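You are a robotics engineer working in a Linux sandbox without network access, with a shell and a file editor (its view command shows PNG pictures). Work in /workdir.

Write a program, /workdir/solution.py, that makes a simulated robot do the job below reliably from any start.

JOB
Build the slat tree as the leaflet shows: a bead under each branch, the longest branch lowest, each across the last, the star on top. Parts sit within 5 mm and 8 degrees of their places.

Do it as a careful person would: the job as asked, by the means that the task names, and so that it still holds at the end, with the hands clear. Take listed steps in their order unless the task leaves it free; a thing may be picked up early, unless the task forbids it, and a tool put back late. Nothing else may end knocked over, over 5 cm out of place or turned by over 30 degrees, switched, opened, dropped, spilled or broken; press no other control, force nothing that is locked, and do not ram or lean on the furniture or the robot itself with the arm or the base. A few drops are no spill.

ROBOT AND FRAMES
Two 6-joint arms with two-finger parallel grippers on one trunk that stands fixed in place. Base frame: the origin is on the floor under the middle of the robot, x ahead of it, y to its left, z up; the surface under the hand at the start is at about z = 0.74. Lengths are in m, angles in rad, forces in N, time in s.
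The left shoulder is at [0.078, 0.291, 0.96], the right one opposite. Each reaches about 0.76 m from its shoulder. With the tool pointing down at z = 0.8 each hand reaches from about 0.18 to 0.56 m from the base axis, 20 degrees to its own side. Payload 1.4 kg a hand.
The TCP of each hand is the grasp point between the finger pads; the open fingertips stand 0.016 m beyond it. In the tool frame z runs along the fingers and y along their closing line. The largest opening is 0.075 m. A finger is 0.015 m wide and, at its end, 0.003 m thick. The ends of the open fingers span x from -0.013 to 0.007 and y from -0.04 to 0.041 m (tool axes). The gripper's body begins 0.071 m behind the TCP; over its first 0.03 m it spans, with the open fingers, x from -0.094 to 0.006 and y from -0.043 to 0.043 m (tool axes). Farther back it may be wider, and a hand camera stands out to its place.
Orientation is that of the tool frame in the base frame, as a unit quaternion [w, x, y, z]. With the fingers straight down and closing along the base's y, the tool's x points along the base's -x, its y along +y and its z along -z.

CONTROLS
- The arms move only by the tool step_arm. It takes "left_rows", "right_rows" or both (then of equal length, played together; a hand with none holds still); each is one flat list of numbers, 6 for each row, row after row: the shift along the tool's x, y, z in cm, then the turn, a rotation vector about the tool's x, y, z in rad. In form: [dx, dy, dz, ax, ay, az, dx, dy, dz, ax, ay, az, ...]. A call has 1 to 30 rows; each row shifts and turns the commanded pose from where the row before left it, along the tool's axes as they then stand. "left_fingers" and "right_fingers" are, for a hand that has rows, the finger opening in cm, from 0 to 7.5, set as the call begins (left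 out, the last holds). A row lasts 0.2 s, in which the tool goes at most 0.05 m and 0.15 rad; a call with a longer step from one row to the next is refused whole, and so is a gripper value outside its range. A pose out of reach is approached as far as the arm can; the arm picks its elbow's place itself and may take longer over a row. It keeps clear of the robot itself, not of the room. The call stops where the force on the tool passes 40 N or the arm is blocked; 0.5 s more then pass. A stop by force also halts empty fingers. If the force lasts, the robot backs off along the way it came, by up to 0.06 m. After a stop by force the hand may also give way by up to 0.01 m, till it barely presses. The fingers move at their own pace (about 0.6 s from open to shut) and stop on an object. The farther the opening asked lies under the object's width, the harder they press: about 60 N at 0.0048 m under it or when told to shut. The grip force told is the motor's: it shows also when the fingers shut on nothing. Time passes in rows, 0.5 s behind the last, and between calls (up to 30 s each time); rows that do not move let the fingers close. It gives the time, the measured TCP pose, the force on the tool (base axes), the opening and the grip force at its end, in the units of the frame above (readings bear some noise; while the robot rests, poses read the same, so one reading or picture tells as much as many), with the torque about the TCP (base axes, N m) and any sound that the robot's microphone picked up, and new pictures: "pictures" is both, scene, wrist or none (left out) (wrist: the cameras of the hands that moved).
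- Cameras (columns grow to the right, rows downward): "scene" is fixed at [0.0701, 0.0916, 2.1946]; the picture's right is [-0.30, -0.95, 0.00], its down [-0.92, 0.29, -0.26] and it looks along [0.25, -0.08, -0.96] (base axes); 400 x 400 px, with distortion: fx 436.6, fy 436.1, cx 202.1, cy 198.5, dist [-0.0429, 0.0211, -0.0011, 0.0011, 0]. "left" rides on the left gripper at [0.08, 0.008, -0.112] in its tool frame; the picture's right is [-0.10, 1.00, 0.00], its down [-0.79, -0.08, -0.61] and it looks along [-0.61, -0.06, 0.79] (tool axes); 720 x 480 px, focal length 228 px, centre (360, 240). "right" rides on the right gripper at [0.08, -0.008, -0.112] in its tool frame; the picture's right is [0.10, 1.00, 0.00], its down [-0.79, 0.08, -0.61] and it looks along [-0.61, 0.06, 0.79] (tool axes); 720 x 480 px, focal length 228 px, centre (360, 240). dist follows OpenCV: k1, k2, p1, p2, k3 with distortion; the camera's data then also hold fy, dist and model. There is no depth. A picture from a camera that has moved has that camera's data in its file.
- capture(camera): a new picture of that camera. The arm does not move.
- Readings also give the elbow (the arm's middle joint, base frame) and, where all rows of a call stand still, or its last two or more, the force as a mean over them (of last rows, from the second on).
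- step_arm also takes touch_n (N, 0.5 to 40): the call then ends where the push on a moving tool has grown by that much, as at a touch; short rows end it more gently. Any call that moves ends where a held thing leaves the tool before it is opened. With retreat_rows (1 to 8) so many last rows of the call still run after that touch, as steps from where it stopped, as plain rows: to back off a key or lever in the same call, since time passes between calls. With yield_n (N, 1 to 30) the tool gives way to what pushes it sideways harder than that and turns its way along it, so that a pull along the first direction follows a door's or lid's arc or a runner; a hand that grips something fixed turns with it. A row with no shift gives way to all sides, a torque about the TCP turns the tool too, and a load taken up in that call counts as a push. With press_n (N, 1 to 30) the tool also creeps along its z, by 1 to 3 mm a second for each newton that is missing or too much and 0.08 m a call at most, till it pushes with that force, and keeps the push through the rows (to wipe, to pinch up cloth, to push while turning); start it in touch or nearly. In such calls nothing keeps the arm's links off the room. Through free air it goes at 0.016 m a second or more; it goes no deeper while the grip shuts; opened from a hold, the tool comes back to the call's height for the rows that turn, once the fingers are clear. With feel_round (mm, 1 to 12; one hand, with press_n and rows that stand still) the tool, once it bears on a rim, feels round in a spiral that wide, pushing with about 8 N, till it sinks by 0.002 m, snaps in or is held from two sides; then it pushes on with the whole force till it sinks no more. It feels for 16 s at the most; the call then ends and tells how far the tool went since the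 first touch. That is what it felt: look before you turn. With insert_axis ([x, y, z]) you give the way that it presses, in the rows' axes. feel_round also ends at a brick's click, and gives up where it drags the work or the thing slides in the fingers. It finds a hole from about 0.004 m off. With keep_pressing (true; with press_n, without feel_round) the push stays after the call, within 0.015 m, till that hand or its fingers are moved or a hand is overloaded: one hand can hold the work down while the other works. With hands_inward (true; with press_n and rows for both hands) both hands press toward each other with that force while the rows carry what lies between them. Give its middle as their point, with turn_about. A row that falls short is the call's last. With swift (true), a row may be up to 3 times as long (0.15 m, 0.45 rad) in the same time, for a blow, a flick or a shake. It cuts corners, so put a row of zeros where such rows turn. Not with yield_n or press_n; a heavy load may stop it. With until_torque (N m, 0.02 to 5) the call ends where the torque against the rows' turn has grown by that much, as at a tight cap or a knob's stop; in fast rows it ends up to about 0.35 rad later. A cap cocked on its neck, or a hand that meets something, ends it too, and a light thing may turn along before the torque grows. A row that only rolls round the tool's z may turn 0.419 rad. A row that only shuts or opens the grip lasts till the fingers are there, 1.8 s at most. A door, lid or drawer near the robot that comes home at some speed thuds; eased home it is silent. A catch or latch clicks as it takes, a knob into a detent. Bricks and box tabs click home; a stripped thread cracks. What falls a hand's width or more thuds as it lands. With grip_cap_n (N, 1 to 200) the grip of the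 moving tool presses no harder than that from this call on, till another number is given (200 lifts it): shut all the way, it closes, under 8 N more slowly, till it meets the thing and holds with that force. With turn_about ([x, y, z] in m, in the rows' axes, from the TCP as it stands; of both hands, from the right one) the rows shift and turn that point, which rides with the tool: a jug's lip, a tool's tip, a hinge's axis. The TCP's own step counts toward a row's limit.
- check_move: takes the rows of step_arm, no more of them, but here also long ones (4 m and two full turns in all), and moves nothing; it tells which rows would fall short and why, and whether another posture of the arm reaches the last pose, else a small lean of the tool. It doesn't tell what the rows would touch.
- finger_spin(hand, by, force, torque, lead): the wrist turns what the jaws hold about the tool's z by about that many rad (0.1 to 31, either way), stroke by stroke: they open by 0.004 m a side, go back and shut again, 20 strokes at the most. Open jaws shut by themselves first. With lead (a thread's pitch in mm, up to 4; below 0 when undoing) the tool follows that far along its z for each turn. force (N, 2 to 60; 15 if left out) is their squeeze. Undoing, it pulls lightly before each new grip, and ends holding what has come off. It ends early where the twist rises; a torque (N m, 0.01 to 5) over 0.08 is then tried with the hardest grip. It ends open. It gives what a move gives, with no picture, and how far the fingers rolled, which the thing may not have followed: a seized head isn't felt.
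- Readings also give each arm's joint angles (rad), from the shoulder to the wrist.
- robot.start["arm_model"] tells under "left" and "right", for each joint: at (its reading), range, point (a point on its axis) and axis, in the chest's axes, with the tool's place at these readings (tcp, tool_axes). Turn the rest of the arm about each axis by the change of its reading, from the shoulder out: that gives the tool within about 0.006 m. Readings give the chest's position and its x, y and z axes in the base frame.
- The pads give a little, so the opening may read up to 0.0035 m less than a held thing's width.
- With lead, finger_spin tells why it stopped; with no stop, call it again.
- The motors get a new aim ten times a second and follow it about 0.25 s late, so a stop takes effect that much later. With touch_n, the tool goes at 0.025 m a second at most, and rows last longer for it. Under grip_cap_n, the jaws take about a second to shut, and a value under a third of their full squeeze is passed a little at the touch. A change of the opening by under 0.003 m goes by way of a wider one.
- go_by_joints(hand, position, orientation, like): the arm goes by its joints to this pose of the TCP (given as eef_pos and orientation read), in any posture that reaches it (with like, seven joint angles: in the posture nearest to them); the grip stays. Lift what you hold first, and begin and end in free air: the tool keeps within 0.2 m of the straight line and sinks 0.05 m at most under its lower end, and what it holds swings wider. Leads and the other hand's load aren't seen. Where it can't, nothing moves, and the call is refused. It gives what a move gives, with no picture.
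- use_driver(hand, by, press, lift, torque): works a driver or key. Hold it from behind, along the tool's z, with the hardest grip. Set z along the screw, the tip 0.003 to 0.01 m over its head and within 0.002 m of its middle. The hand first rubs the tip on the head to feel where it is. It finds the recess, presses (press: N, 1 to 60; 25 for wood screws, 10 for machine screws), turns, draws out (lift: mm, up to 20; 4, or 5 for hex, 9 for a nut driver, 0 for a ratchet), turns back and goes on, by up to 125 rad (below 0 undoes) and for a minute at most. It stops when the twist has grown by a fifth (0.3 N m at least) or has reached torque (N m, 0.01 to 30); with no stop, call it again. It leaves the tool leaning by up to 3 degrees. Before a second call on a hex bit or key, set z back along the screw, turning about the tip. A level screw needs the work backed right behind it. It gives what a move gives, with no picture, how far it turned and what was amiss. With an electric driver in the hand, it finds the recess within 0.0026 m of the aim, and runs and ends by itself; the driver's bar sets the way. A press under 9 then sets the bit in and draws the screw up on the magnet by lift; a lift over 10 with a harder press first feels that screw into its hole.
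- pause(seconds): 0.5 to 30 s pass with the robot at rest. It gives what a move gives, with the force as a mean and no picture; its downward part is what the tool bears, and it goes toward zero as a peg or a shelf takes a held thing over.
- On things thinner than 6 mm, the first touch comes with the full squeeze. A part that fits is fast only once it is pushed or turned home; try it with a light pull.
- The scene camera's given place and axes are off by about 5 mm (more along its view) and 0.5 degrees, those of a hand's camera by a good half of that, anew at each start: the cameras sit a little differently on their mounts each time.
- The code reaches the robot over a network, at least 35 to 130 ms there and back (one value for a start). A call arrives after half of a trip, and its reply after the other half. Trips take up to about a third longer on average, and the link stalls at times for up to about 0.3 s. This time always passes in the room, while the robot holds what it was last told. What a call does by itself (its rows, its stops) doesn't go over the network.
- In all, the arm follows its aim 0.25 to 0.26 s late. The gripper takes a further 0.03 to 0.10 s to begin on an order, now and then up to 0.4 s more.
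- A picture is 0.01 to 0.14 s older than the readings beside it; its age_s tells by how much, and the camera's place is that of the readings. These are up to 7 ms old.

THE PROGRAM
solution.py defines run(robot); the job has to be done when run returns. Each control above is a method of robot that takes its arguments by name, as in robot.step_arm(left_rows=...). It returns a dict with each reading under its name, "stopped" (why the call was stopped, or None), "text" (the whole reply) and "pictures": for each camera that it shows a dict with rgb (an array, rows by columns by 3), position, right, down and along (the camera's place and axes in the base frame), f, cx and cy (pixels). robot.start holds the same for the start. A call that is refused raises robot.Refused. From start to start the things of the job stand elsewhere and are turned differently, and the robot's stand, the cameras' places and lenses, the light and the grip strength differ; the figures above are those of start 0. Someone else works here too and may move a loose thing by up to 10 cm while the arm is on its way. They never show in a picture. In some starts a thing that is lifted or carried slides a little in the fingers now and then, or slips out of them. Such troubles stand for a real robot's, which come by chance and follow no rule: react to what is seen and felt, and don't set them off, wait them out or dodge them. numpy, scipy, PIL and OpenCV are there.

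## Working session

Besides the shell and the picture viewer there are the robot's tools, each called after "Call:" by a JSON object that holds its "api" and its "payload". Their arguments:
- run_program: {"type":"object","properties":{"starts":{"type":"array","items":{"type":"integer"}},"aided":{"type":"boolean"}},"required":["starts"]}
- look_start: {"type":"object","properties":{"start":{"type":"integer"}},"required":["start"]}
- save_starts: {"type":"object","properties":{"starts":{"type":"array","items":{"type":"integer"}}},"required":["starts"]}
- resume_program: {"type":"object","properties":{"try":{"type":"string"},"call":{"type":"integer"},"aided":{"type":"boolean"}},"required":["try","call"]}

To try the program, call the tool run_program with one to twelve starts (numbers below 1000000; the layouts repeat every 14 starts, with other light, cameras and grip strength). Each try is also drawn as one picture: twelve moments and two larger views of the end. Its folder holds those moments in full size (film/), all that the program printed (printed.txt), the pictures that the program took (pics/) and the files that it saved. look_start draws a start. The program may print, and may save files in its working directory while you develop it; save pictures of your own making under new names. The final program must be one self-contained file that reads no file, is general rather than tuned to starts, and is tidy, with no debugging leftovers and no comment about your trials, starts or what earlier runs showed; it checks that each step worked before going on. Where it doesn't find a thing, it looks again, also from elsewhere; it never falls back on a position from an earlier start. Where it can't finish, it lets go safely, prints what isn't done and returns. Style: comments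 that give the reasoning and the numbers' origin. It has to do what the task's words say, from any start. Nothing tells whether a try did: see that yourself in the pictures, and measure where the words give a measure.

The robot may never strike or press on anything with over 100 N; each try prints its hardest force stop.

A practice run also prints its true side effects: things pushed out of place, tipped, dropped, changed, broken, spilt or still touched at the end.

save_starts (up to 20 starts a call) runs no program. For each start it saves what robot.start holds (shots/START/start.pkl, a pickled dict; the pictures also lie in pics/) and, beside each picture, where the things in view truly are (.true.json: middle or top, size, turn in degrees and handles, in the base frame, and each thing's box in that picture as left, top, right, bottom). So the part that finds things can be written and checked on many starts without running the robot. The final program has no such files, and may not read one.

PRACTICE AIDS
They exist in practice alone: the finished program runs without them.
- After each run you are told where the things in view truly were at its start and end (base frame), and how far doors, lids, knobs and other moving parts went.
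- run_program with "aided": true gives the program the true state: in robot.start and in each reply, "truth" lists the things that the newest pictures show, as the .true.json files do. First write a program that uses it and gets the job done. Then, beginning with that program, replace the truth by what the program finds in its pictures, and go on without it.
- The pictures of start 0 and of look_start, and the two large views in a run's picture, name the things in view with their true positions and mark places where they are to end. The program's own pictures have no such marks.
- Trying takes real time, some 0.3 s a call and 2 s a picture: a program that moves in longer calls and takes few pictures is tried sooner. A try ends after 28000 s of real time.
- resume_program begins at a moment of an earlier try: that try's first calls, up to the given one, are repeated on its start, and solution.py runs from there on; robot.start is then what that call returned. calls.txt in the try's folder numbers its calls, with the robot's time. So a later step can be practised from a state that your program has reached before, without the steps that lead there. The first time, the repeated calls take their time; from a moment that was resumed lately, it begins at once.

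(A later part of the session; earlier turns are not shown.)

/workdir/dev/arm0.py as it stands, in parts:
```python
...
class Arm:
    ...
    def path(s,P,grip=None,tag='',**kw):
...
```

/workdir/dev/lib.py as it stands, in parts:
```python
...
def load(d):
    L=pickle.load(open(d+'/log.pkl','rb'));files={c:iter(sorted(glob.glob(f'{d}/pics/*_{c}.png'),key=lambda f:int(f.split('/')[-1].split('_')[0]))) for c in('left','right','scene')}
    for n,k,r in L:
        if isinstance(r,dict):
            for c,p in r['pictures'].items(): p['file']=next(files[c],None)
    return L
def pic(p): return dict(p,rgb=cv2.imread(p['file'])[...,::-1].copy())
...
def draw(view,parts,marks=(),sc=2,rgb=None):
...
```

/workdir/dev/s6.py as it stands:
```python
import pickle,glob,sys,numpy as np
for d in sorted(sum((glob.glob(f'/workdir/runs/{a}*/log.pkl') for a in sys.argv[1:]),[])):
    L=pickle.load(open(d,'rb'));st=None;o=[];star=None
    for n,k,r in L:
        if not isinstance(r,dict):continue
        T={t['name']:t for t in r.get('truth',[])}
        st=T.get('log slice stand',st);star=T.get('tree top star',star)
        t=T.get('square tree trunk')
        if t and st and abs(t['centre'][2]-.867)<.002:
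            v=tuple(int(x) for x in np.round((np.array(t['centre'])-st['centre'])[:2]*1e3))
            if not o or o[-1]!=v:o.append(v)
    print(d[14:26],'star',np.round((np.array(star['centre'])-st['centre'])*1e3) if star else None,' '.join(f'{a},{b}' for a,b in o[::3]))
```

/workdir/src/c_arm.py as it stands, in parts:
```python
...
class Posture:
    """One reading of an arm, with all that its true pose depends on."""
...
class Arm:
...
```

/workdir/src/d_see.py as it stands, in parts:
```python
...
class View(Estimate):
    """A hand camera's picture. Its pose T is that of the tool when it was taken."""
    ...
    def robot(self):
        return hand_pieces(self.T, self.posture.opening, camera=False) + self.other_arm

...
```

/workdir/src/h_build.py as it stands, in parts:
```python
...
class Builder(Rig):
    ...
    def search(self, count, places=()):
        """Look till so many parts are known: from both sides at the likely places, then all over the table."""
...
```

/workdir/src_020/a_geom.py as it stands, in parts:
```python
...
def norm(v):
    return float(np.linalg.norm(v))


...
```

```bash
cd /workdir; sed -n '/FAULT move/,+22p' runs/022_start1/log.txt | grep -v settle | cut -c1-260 | head -30; echo ======; sed -n '/FAULT move/,+28p' runs/022_start10/log.txt | grep -v settle | cut -c1-260 | head -32; echo =====;  sed -n '/FAULT drop/,+12p' runs/022_start4/log.txt | cut -c1-200
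```

```text
[50 20s] FAULT move [ 44.9  -14.59] 0.2709
[54 21s] tree stand 0.07/392 d[ 44.6 -13.    0.3] tilt 0.0/0 yaw -128.9/-128 z0.758 | trunk 0.54/332 d[ -1.    1.6 -43.2] tilt 0.5/0 yaw 50.9/-39 z0.955
[55 21s] tree stand 0.60/397 d[ 1.4 -0.3  0.3] tilt 0.2/0 yaw -138.7/-128 z0.758
[55 21s] MISHAP the stand is no longer where it was
[56 21s] held trunk 0.49/178 d[  0.2   2.4 -43.4] tilt 0.9/0 yaw 51.0/-39 z0.955
[56 21s] in hand 27 [-0.25  0.02  0.89] [-0.04 -1.29  0.12]
[56 21s] mount trunk 0.7383
[60 22s] tree stand 0.59/427 d[-0.2  0.2  0.6] tilt 0.0/0 yaw -138.0/-128 z0.758 | trunk 0.55/334 d[ -1.9   0.2 -43.6] tilt 2.4/2 yaw 41.0/-49 z0.953
[60 22s] off 0.02 [-4.22 -7.59 -5.61] [-1.76  1.6  -0.97] [-1.9 -4.   2.3]
[62 22s] tree stand 0.58/447 d[-0.5  0.3  0.7] tilt 0.1/0 yaw -137.5/-128 z0.758 | trunk 0.54/347 d[ -0.6   0.8 -46.3] tilt 0.7/1 yaw 42.3/-48 z0.944
[62 22s] off 0.007 [-3.34 -1.18 -4.5 ] [-0.22  0.53 -0.29] [-0.8  0.2  4.4]
[64 22s] tree stand 0.61/409 d[0.2 1.  1.3] tilt 0.1/0 yaw -136.8/-128 z0.758 | trunk 0.55/338 d[ -0.4   1.4 -42.4] tilt 0.3/0 yaw 42.1/-48 z0.949
[64 22s] off 0.007 [0.76 0.85 3.79] [ 0.25 -0.12 -1.08] [ 0.3  0.  -5.4]
[66 22s] tree stand 0.62/522 d[-0.9  0.9  1.1] tilt 0.1/0 yaw -136.4/-128 z0.758 | trunk 0.64/316 d[ -0.5   0.8 -43.4] tilt 0.6/0 yaw 43.1/-47 z0.926
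[66 22s] off -0.012 [ 0.29 -2.34 -0.96] [-0.48  0.03 -0.41] [-0.5  0.   3.3]
[67 22s] down -0.004 [ 0.88 -2.2  -0.32] [-1.2  0.7  4.1] 0.0089
[70 22s] tree stand 0.49/579 d[-1.8 -0.7  1. ] tilt 0.1/0 yaw -136.1/-128 z0.758 | trunk 0.39/377 d[ 26.5  32.5 -15.7] tilt 2.1/23 yaw 43.9/8 z0.883
[70 29s] take bead right 47.0 2.3199
[75 29s] before bead 0.71/60 d[-1.   3.4  0.1] tilt 0.0/0 yaw 70.0/-53 z0.748
[78 29s] width 0.0257 0.027
[79 29s] FAULT drop bead
======
[64 21s] FAULT move [ 44.9  -14.59] 0.2709
[70 22s] tree stand 0.10/495 d[ 43.4 -11.9   0.1] tilt 0.0/0 yaw 88.2/-2 z0.758 | trunk 0.94/187 d[-0.6 -0.7 -0.1] tilt 2.4/2 yaw -2.2/-92 z0.914
[71 22s] tree stand 0.69/420 d[ 0.7 -0.6  0.4] tilt 0.1/0 yaw 98.5/-2 z0.758
[71 22s] MISHAP the stand is no longer where it was
[72 22s] held trunk 0.96/106 d[-0.4 -0.8 -0.6] tilt 2.2/2 yaw -2.2/-92 z0.914
[72 22s] in hand 1 [ 0.19 -0.03  0.53] [-0.   -0.15  0.  ]
[72 22s] mount trunk 0.1821
[76 22s] tree stand 0.64/453 d[-1.1 -0.7  0.9] tilt 0.1/0 yaw 96.9/-2 z0.758 | trunk 0.89/152 d[ 0.6 -0.3  0.3] tilt 1.2/1 yaw 8.5/-81 z0.914
[76 22s] off 0.02 [-1.82  0.51 -1.  ] [0.03 1.19 1.66] [-3.1  5.7 -0.1]
[78 22s] tree stand 0.63/467 d[-1.3 -0.9  0.9] tilt 0.1/0 yaw 96.4/-2 z0.758 | trunk 0.89/160 d[ 0.8 -0.4  0.2] tilt 0.5/1 yaw 6.9/-83 z0.903
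[78 22s] off 0.007 [-0.41  1.25  0.79] [0.24 0.22 0.53] [ 1.2 -0.9  3.2]
[80 22s] tree stand 0.63/468 d[-0.6 -0.1  1.4] tilt 0.1/0 yaw 95.7/-2 z0.758 | trunk 0.88/160 d[1.  0.1 1.3] tilt 0.5/1 yaw 6.5/-83 z0.902
[80 22s] off 0.007 [-0.64  0.36  0.42] [0.39 0.06 0.82] [ 0.7 -1.5  0.3]
[82 22s] tree stand 0.65/482 d[-1.8  0.3  1. ] tilt 0.0/0 yaw 95.7/-2 z0.758 | trunk 0.85/151 d[-0.7  0.4  0. ] tilt 0.9/1 yaw 5.4/-86 z0.889
[82 22s] off -0.012 [1.56 0.03 5.49] [ 0.49  0.71 -0.3 ] [-3.  -0.5  8.9]
[87 23s] tree stand 0.62/442 d[-2.  -1.2  1.1] tilt 0.1/0 yaw 95.9/-2 z0.758 | trunk 0.67/269 d[-14.1  -1.6 -16.2] tilt 3.0/10 yaw 5.8/-92 z0.884
[90 23s] tree stand 0.61/197 d[-1.4 -0.2  1.6] tilt 0.1/0 yaw 95.9/-2 z0.758 | trunk 0.52/169 d[-22.5  -0.5 -15.2] tilt 1.0/10 yaw 5.9/-92 z0.884
[92 23s] tree stand 0.57/195 d[ 1.7 -1.8  1.2] tilt 0.1/0 yaw 95.9/-2 z0.758 | trunk 0.11/170 d[-23.1  -4.4 -16.3] tilt 3.4/10 yaw 5.9/-92 z0.884
[93 23s] tree stand 0.58/406 d[3.7 1.1 0.3] tilt 0.4/0 yaw 85.9/-2 z0.758 | trunk 0.37/332 d[ -6.3   0.1 -16.7] tilt 2.8/10 yaw -4.2/-92 z0.884
[96 24s] tree stand 0.66/221 d[2.2 0.1 0.2] tilt 0.1/0 yaw 95.9/-2 z0.758 | trunk 0.70/122 d[-18.2  -0.7 -17.3] tilt 0.9/10 yaw 5.9/-92 z0.884
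[96 32s] take bead right 36.0 2.0565
[100 32s] before bead 0.91/63 d[ 0.5  1.6 -0.2] tilt 0.0/0 yaw 70.7/96 z0.748
[102 32s] width 0.0257 0.027
[103 32s] FAULT drop bead
[106 32s] MISHAP the bead has slipped out
[109 32s] sighted bead 0.8031 True [441.01 -88.98 747.78] 26.6774 [0. 0. 1.]
[109 32s] search 
[109 38s] take bead right 36.0 2.1146
=====
[32 18s] FAULT drop trunk
[35 18s] MISHAP the trunk has slipped out
[38 18s] sighted trunk 0.7541 True [ 398.84 -306.69  749.21] 179.6699 [-1. -0.  0.]
[38 18s] search 
[38 18s] take trunk right -28.0 0.9328
[41 18s] before trunk 0.80/238 d[-14.2   0.6   0.2] tilt 90.0/90 yaw 179.7/-91 z0.749
[41 18s] MISHAP the trunk is no longer where it was
[44 19s] sighted trunk 0.7101 True [ 388.89 -306.78  749.13] 179.7584 [-1.  0.  0.]
[44 19s] search 
[44 19s] take trunk right -28.0 0.852
[47 19s] before trunk 0.77/237 d[-24.1   0.9   0.1] tilt 90.0/90 yaw 179.8/-91 z0.749
[47 19s] MISHAP the trunk is no longer where it was
[50 19s] sighted trunk 0.7201 True [ 385.96 -307.26  749.1 ] 179.5031 [-1. -0.  0.]
```

```bash
cd /workdir; sed -n '/FAULT drop star/,+100p' runs/022_start7/log.txt | sed 's/tree stand[^|]*|/tree/' | cut -c1-200 | head -75
```

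```text
[575 79s] FAULT drop star
[578 80s] held star 0.02/93 d[ 2.8 -0.3 38.2] tilt 0.8/0 yaw 155.1/-25 z0.771
[578 80s] in hand 27 [ 6.69 -0.48  8.72] [-0.26  4.89 -2.77]
[578 80s] put star 0.7665
[581 81s] held star 0.03/93 d[ 2.3  0.5 37.4] tilt 0.5/0 yaw -161.2/18 z0.773
[581 81s] in hand 27 [-1.44 -0.75  9.51] [4.46 9.67 0.51]
[584 81s] MISHAP the right hand fell short of its way
[585 81s] held star 0.14/82 d[ 9.   2.7 37. ] tilt 0.7/13 yaw -160.8/18 z0.775
[585 81s] in hand 27 [ 4.8  -0.65  8.81] [0.6  2.68 0.86]
[585 81s] put star 0.6535
[587 82s] held star 0.07/76 d[ 8.8  5.2 36.2] tilt 0.3/14 yaw -148.4/31 z0.774
[587 82s] in hand 27 [5.47 0.19 6.68] [-0.91  4.   -3.76]
[588 82s] settle [14.16  8.54 17.91] [-0.5  0.5  8.4]
[591 82s] MISHAP the right hand fell short of its way
[592 83s] held star 0.03/94 d[26.6 14.2 20.4] tilt 0.1/64 yaw -148.4/33 z0.79
[592 83s] in hand 27 [13.75  1.7  -5.17] [-1.64  7.07  3.43]
[592 83s] put star 0.6839
[595 83s] held star 0.05/95 d[ 22.5 -18.6  19.9] tilt 0.4/64 yaw 141.1/-39 z0.791
[595 84s] in hand 27 [14.59  1.71 -7.03] [-3.97  2.85  1.53]
[596 84s] settle [ 1.92 -4.32  6.99] [-2.9  0.4 10.8]
[597 84s] settle [ 2.76 -4.5   5.96] [-4.6 -4.6  7.9]
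[598 84s] settle [ 2.79 -3.85  4.72] [2.5 2.4 3.2]
[599 84s] settle [ 2.35 -3.89  4.31] [0.7 0.3 8.8]
[600 84s] settle [ 2.99 -3.3   3.26] [-0.2 -0.7  0.7]
[602 84s] MISHAP the right hand is held up
[603 84s] held star 0.08/76 d[ 17.9 -13.1  14.7] tilt 9.0/75 yaw 143.5/-40 z0.793
[603 84s] in hand 27 [ 5.66  1.29 -8.27] [-3.73  8.15  0.9 ]
[603 84s] mount star 0.3847
[609 85s] tree trunk 0.28/34 d[-0.   0.2 -1.2] tilt 0.9/1 yaw 101.2/11 z0.867 | star 0.30/118
[610 86s] held star 0.26/84
[610 86s] in hand 27 [-1.05 -0.52 -0.3 ] [ 2.   17.63 -2.2 ]
[611 86s] tree trunk 0.27/34 d[-0.1  0.8 -1.3] tilt 0.8/1 yaw 101.1/11 z0.867 | star 0.45/139
[611 86s] off 0.02 [  5.95 -23.45   4.5 ] [-21.38  -6.42   1.41] [-5.4 -3.5 -3. ]
[613 86s] tree trunk 0.48/11 d[-0.8 -0.5 -1.5] tilt 2.3/2 yaw 101.4/11 z0.867 | star 0.44/138
[614 87s] held star 0.54/94
[614 87s] in hand 27 [ 0.18  0.03 -0.43] [-0.08 -3.5  -0.28]
[615 87s] tree trunk 0.28/12 d[-0.7 -0.7 -0.4] tilt 2.2/2 yaw 101.4/11 z0.866 | star 0.47/142
[615 87s] off 0.007 [-1.15 -6.4   0.79] [-0.45 -1.1  -1.14] [-1.5 -0.9  3.1]
[617 87s] tree trunk 0.60/11 d[ 0.1 -0.5 -0.4] tilt 4.3/4 yaw 101.4/11 z0.867 | star 0.50/136
[618 88s] held star 0.58/94
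[618 88s] in hand 27 [ 0.03 -0.1  -0.34] [ 0.49 -0.89 -0.09]
[619 88s] tree trunk 0.60/11 d[-0.1 -0.6 -0.2] tilt 4.3/4 yaw 101.3/11 z0.867 | star 0.48/141
[619 88s] off 0.007 [-1.5  -2.6   1.67] [ 6.73 -0.18  0.19] [-3.5 -3.9  0.9]
[621 89s] tree trunk 0.38/9 d[-0.6 -0.3 -0.5] tilt 5.7/6 yaw 101.3/11 z0.868 | star 0.44/138
[622 89s] held star 0.61/90
[622 89s] in hand 1 [ 0.17 -0.18 -1.28] [0.72 0.36 0.17]
[623 89s] tree trunk 0.49/11 d[-0.9 -0.5 -0.1] tilt 5.6/6 yaw 101.2/11 z0.868 | star 0.47/131
[623 89s] off 0.007 [-0.62 -2.21  1.51] [ 1.68 -0.58  1.13] [-4.3 -4.6  0.9]
[625 89s] tree trunk 0.61/11 d[-0.8 -0.4 -2. ] tilt 7.2/8 yaw 101.6/11 z0.87 | star 0.45/130
[626 90s] held star 0.53/89
[626 90s] in hand 27 [-0.01  0.28 -0.06] [-0.71 -1.   -1.1 ]
[627 90s] tree trunk 0.49/10 d[ 0.2 -0.7 -2.3] tilt 7.3/8 yaw 101.8/11 z0.87 | star 0.47/121
[627 90s] off 0.007 [-0.79  0.19  2.72] [ 4.01  0.74 -2.13] [-4.5 -5.1 -0.3]
[629 90s] tree trunk 0.33/10 d[-0.  -0.4 -2.3] tilt 8.7/9 yaw 101.9/12 z0.871 | star 0.44/101
[630 91s] held star 0.50/84
[630 91s] in hand 27 [-0.6  -0.2   0.63] [ 1.19 -0.79  0.62]
[631 91s] tree trunk 0.29/9 d[ 0.  -0.5 -2.3] tilt 8.8/9 yaw 102.1/12 z0.871 | star 0.46/117
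[631 91s] off 0.007 [-0.49 -0.23  2.27] [ 2.72 -0.44  0.68] [-4.3 -5.8  1.7]
[633 91s] tree trunk 0.47/10 d[-1.2 -0.4 -3.2] tilt 10.1/11 yaw 102.2/12 z0.872 | star 0.41/95
[634 92s] held star 0.53/83
[634 92s] in hand 27 [ 0.34 -0.68 -1.71] [ 2.04 -2.13  1.5 ]
[635 92s] tree trunk 0.25/10 d[-0.8 -0.5 -2.4] tilt 10.4/11 yaw 102.3/12 z0.872 | star 0.43/104
[635 92s] off 0.007 [-0.12  0.46  2.64] [ 4.7   0.63 -1.02] [ 0.3 -1.6  3.1]
[637 93s] tree trunk 0.42/9 d[-0.8 -0.1 -3.2] tilt 11.8/12 yaw 102.8/12 z0.873 | star 0.34/112
[638 94s] held star 0.52/81
[638 94s] in hand 27 [-2.03  0.53  3.72] [-0.62 -1.89 -0.88]
[639 94s] tree trunk 0.34/9 d[-1.   0.1 -2.8] tilt 12.0/12 yaw 103.0/12 z0.873 | star 0.31/115
[639 94s] off 0.007 [ 2.83 -7.47  2.83] [ 4.08 -0.55  2.3 ] [-5.3 -4.1  1.7]
[642 94s] MISHAP the star did not go on
[643 95s] held star 0.09/112
[643 95s] in hand 27 [-6.17  0.08 -3.1 ] [11.49 -7.58  3.33]
[643 95s] mount star 1.3706
[647 95s] tree trunk 0.00/25 d[ 1.2 26.2 -0.9] tilt 10.2/0 yaw 105.1/12 z0.867 | star 0.53/96
[648 98s] tree trunk 0.04/26 d[-23.1  11.9  -1.5] tilt 7.7/0 yaw 125.0/12 z0.867
[652 100s] tree trunk 0.00/18 d[-78.1  31.2  -0.1] tilt 3.2/0 yaw 123.4/12 z0.867
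```

```bash
cd /workdir; grep -n 'trunk' runs/022_start1/log.txt | head -8 | cut -c1-200; ls runs/022_start4/pics | sed -n '48,60p' | tr '\n' ' '; python3 - <<'E'
import cv2,numpy as np,glob
fs=['runs/022_start4/show_0038_search.jpg',sorted(glob.glob('runs/022_start1/show_*_search.jpg'))[0]]
a=np.hstack([cv2.imread(f) for f in fs]);b=np.hstack([cv2.imread(f) for f in ['runs/022_start4/show_0041_before.jpg',sorted(glob.glob('runs/022_start1/show_*_before.jpg'))[1]]])
cv2.imwrite('v1.png',np.vstack([a,cv2.copyMakeBorder(b,0,0,0,400,0)]))
E
```

```text
3:[26 19s] take trunk right -15.0 1.5887
4:[30 20s] before trunk 0.82/219 d[0.8 1.6 0.2] tilt 90.0/90 yaw 0.1/-90 z0.749
7:[33 20s] FAULT drop trunk
8:[36 20s] MISHAP the trunk has slipped out
9:[39 20s] sighted trunk 0.6449 True [ 426.61 -138.72  749.12] 179.7212 [-1. -0.  0.]
11:[39 20s] take trunk right -15.0 1.111
12:[42 20s] before trunk 0.64/230 d[-43.5   1.1   0. ] tilt 90.0/90 yaw 179.7/-90 z0.749
19:[50 20s] held trunk 0.50/175 d[-44.1   1.4   0.2] tilt 89.8/90 yaw 58.5/-90 z0.79
031_left.png 031_right.json 031_right.png 034_right.json 034_right.png 038_right.json 038_right.png 045_right.json 045_right.png 049_right.json 049_right.png 053_right.json 053_right.png 
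```

View /workdir/v1.png

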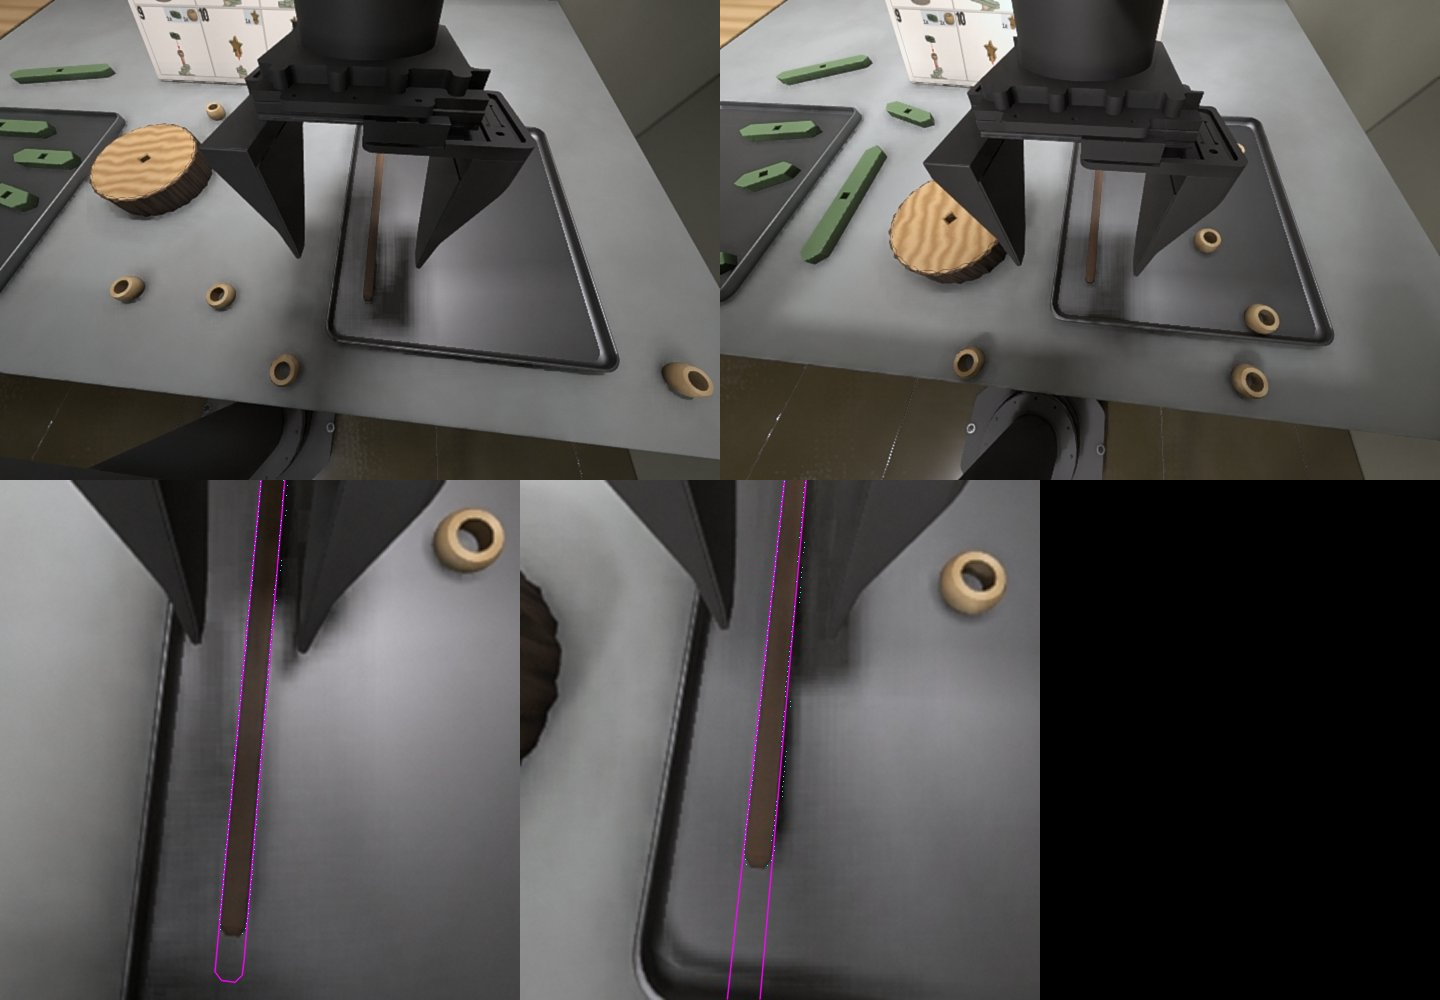

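```bash
cd /workdir/dev; cat > pj.py <<'E'
import pickle,glob,numpy as np,os
n=0
for d in sorted(glob.glob('../runs/0*')):
    if not os.path.exists(d+'/log.pkl') or int(d[8:11])<9:continue
    L=[r for _,_,r in pickle.load(open(d+'/log.pkl','rb')) if isinstance(r,dict) and r.get('truth')];n+=len(L)>60
    for i,(a,b) in enumerate(zip(L,L[1:])):
        A={(t['name'],tuple(t['centre'])):t for t in a['truth']};B={(t['name'],tuple(t['centre'])):t for t in b['truth']}
        for k in set(A)-set(B):
            for k2 in set(B)-set(A):
                if k[0]==k2[0] and A[k]['size']==B[k2]['size'] and .02<np.linalg.norm(np.subtract(k[1],k2[1]))<.11 and abs(k[1][2]-k2[1][2])<.006:
                    h=min(np.linalg.norm(np.subtract(r[s+'_eef_pos'],p)) for r,p in((a,k[1]),(b,k2[1])) for s in('left','right'))
                    later=any(k==(t['name'],tuple(t['centre'])) for r in L[i+1:] for t in r['truth']);earlier=any(k2==(t['name'],tuple(t['centre'])) for r in L[:i+1] for t in r['truth'])
                    if h>.05 and not later and not earlier and k[1][2]<.77:print(d[8:],i,'of',len(L),k[0],k[1],np.subtract(k2[1],k[1]).round(3),A[k]['yaw'],B[k2]['yaw'],round(h,2))
print(n)
E
python3 pj.py; cat > t32.py <<'E'
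from lib import *
L=load('../runs/022_start4');st=L[0][2];arms=[Arm(n,st) for n in('left','right')];r=L[38][2];a=arms[1];a.now=Posture(a,r)
v=View(a,pic(r['pictures']['right']),arms[0]);im=draw(v,v.robot()[:8]);cv2.imwrite('../v1.png',(255*(im[:640,300:1200]/255)**.6).astype(np.uint8))
E
python3 t32.py
```

```text
009_start13 26 of 264 tree bead (0.541, -0.247, 0.752) [ 0.015 -0.105  0.   ] 125.0 67.0 0.15
009_start13 26 of 264 tree bead (0.557, -0.352, 0.752) [-0.017  0.105  0.   ] 67.0 125.0 0.15
010_start22 198 of 1206 tree branch (0.607, 0.425, 0.75) [ 0.016 -0.054  0.   ] -90.0 -91.0 0.07
011_start19 165 of 230 tree branch (0.748, 0.388, 0.746) [-0.024 -0.022  0.   ] -66.0 -58.0 0.07
011_start21 165 of 525 tree bead (0.405, -0.132, 0.748) [ 0.06  -0.031  0.   ] 177.0 177.0 0.1
017_start15 203 of 696 tree branch (0.652, 0.308, 0.746) [0.024 0.014 0.   ] -73.0 -47.0 0.05
017_start18 60 of 558 tree bead (0.538, -0.054, 0.748) [ 0.001 -0.061  0.   ] 168.0 172.0 0.06
017_start19 74 of 179 tree bead (0.606, 0.004, 0.748) [-0.063  0.     0.   ] 51.0 54.0 0.06
017_start19 75 of 179 tree bead (0.543, 0.004, 0.748) [-0.022  0.     0.   ] 54.0 54.0 0.06
017_start20 205 of 264 tree bead (0.413, -0.339, 0.752) [-0.08  -0.041  0.   ] -28.0 -167.0 0.13
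017_start20 205 of 264 tree bead (0.413, -0.339, 0.752) [-0.013 -0.021  0.   ] -28.0 -16.0 0.13
017_start20 205 of 264 tree bead (0.345, -0.345, 0.752) [-0.012 -0.035  0.   ] -179.0 -167.0 0.18
017_start20 205 of 264 tree bead (0.345, -0.345, 0.752) [ 0.055 -0.015  0.   ] -179.0 -16.0 0.13
017_start20 205 of 264 tree bead (0.27, -0.378, 0.752) [ 0.063 -0.002  0.   ] -85.0 -167.0 0.18
017_start20 205 of 264 tree bead (0.27, -0.378, 0.752) [-0.004 -0.053  0.   ] -85.0 -72.0 0.23
017_start20 206 of 264 tree bead (0.333, -0.38, 0.752) [-0.089 -0.056  0.005] -167.0 -71.0 0.18
017_start20 206 of 264 tree bead (0.266, -0.431, 0.752) [-0.022 -0.005  0.005] -72.0 -71.0 0.23
017_start20 208 of 264 tree bead (0.244, -0.436, 0.757) [0.064 0.052 0.005] -71.0 -166.0 0.18
017_start20 210 of 264 log slice stand (0.483, -0.013, 0.758) [-0.009  0.035  0.   ] -167.0 -162.0 0.34
017_start20 211 of 264 tree bead (0.421, -0.353, 0.755) [0.023 0.016 0.001] -54.0 -104.0 0.39
017_start20 211 of 264 tree bead (0.444, -0.336, 0.756) [-0.022 -0.018 -0.001] -103.0 -55.0 0.37
017_start20 220 of 264 tree bead (0.445, -0.338, 0.756) [-0.023 -0.017 -0.001] -105.0 -56.0 0.29
017_start20 220 of 264 tree bead (0.422, -0.354, 0.755) [0.023 0.015 0.001] -56.0 -105.0 0.3
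017_start20 221 of 264 tree bead (0.422, -0.355, 0.755) [ 0.026  0.007 -0.003] -56.0 -103.0 0.22
017_start20 221 of 264 tree bead (0.445, -0.339, 0.756) [-0.022 -0.024 -0.004] -105.0 -56.0 0.21
017_start22 115 of 628 tree branch (0.669, 0.055, 0.746) [-0.02 -0.01  0.  ] 85.0 124.0 0.07
020_start19 170 of 523 tree branch (0.748, 0.389, 0.746) [-0.034 -0.031  0.   ] -67.0 -49.0 0.07
021_start16 248 of 672 tree branch (0.262, 0.019, 0.746) [ 0.003 -0.087  0.   ] -134.0 -141.0 0.15
022_start1 34 of 285 tree bead (0.383, -0.187, 0.752) [ 0.08  -0.034  0.   ] 39.0 19.0 0.1
30
```

View /workdir/v1.png

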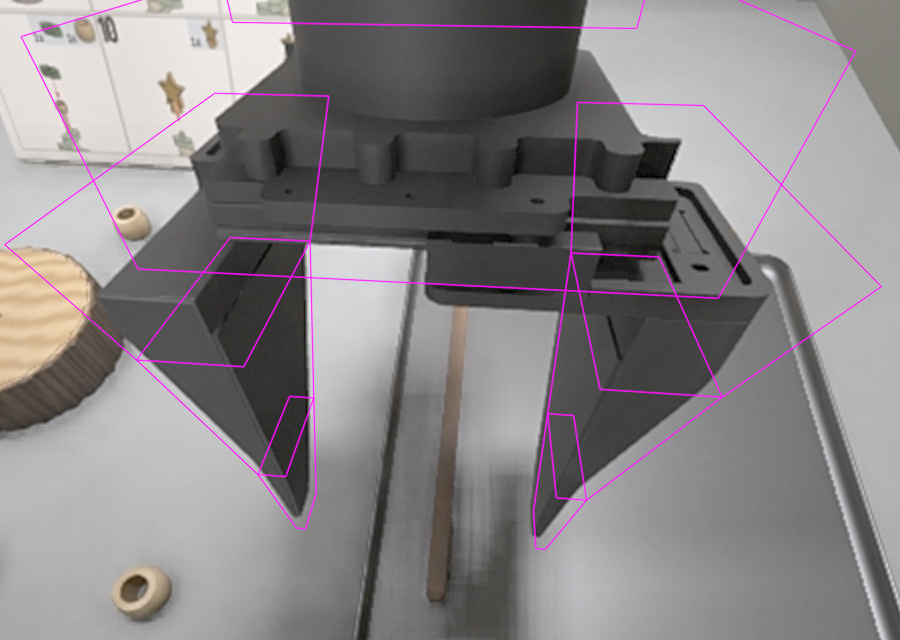

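```bash
cd /workdir/dev; cat > s8.py <<'E'
import re,glob,sys,numpy as np
S={}
for d in sorted(glob.glob(f'../runs/{sys.argv[1]}_*')):
    for l in open(d+'/log.txt'):
        m=re.search(r'\] (held|before) (\w+) ([\d.]+)/(\d+)',l)
        if m:S.setdefault((m[1],m[2]),[]).append(float(m[3]))
        m=re.search(r'\] tree .*\|.*\| (\w+) ([\d.]+)/(\d+)',l)
        if m:S.setdefault(('tree',m[1]),[]).append(float(m[2]))
for k,v in sorted(S.items()):print(k,len(v),sorted(v)[:6],np.median(v))
E
python3 s8.py '02[01]'; python3 s6.py 021 | cut -c1-250; grep -h lean ../runs/021_*/log.txt | cut -c1-60 | paste - - - -
```

```text
('before', 'bead') 81 [0.4, 0.67, 0.72, 0.73, 0.73, 0.75] 0.88
('before', 'branch') 106 [0.62, 0.67, 0.69, 0.72, 0.75, 0.75] 0.91
('before', 'star') 8 [0.73, 0.82, 0.84, 0.84, 0.84, 0.85] 0.84
('before', 'trunk') 11 [0.82, 0.83, 0.85, 0.88, 0.88, 0.9] 0.9
('held', 'bead') 97 [0.0, 0.01, 0.66, 0.67, 0.7, 0.72] 0.9
('held', 'branch') 108 [0.64, 0.74, 0.76, 0.77, 0.78, 0.8] 0.9
('held', 'star') 9 [0.75, 0.76, 0.77, 0.78, 0.78, 0.8] 0.78
('held', 'trunk') 12 [0.88, 0.88, 0.88, 0.94, 0.94, 0.94] 0.945
('tree', 'bead') 303 [0.54, 0.65, 0.69, 0.69, 0.69, 0.7] 0.87
('tree', 'branch') 342 [0.73, 0.75, 0.76, 0.76, 0.77, 0.77] 0.87
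('tree', 'star') 63 [0.68, 0.69, 0.7, 0.71, 0.72, 0.72] 0.79
021_start14/ star None -1,0 0,0 -2,2 -2,0 -2,-1 0,-1 0,-1 -1,-1 -2,-1 0,-1 1,0 -2,-1 -2,-1 0,0 -1,1 -2,2 -2,2 -1,1 -1,2 -1,1 -2,0 -1,2 -1,0 1,0
021_start16/ star [ 175. -275.   13.] 0,0 -1,1 -1,1 -2,2 0,2 2,2 0,1 1,1 -1,2 1,3 0,1 1,1 0,1 0,1 0,1 7,4 1,2 -1,1 1,0
021_start17/ star None -2,0 -3,-2 -3,-1 -2,1 -2,0 -3,-2 -2,-1 -2,-1 -1,0 -1,1 -2,0 -1,1 -1,0 -2,0 0,0 0,1
021_start23/ star [-260. -246.   13.] 0,2 -1,1 -1,0 -2,0 -2,-1 -2,-1 1,-1 1,2 1,1 2,1 0,2 1,1 1,0 2,2 1,1 0,1
021_start26/ star [  -3. -603.   13.] -1,0 -2,1 -3,1 -2,1 -2,0 -2,1 -3,0 -2,1 -2,1 -2,2 -2,1 -3,1 2,2 -1,1 -2,2 -1,1
021_start27/ star None -1,2 0,-1 2,-2 2,2 1,1 0,1 1,1 0,-1 -1,0 1,-1 1,2 1,0 2,0 0,1 1,1 1,0 1,-1 0,-1 0,0 1,0 0,0
[580 120s] lean [-1.96  4.17  0.  ]	[582 120s] lean [ 0.41 -1.59  0.  ]	[584 121s] lean [-1.45  0.57  0.  ]	[586 121s] lean [ 3.67 -1.89  0.  ]
[588 121s] lean [-2.38  1.2   0.  ]	[658 115s] lean [1.63 2.86 0.  ]	[660 115s] lean [-1.08  1.26  0.  ]	[662 115s] lean [ 1.11 -1.7   0.  ]
[664 115s] lean [-0.73  0.04  0.  ]	[500 86s] lean [-3.66  0.96  0.  ]	[502 86s] lean [3.22 0.44 0.  ]	[504 86s] lean [-2.3  -1.12  0.  ]
[506 86s] lean [ 1.51 -0.89  0.  ]	[508 87s] lean [-2.97 -0.16  0.  ]	[563 84s] lean [-3.89  2.86  0.  ]	[565 84s] lean [-0.12  0.53  0.  ]
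[524 81s] lean [-0.2  -0.51  0.  ]			
```

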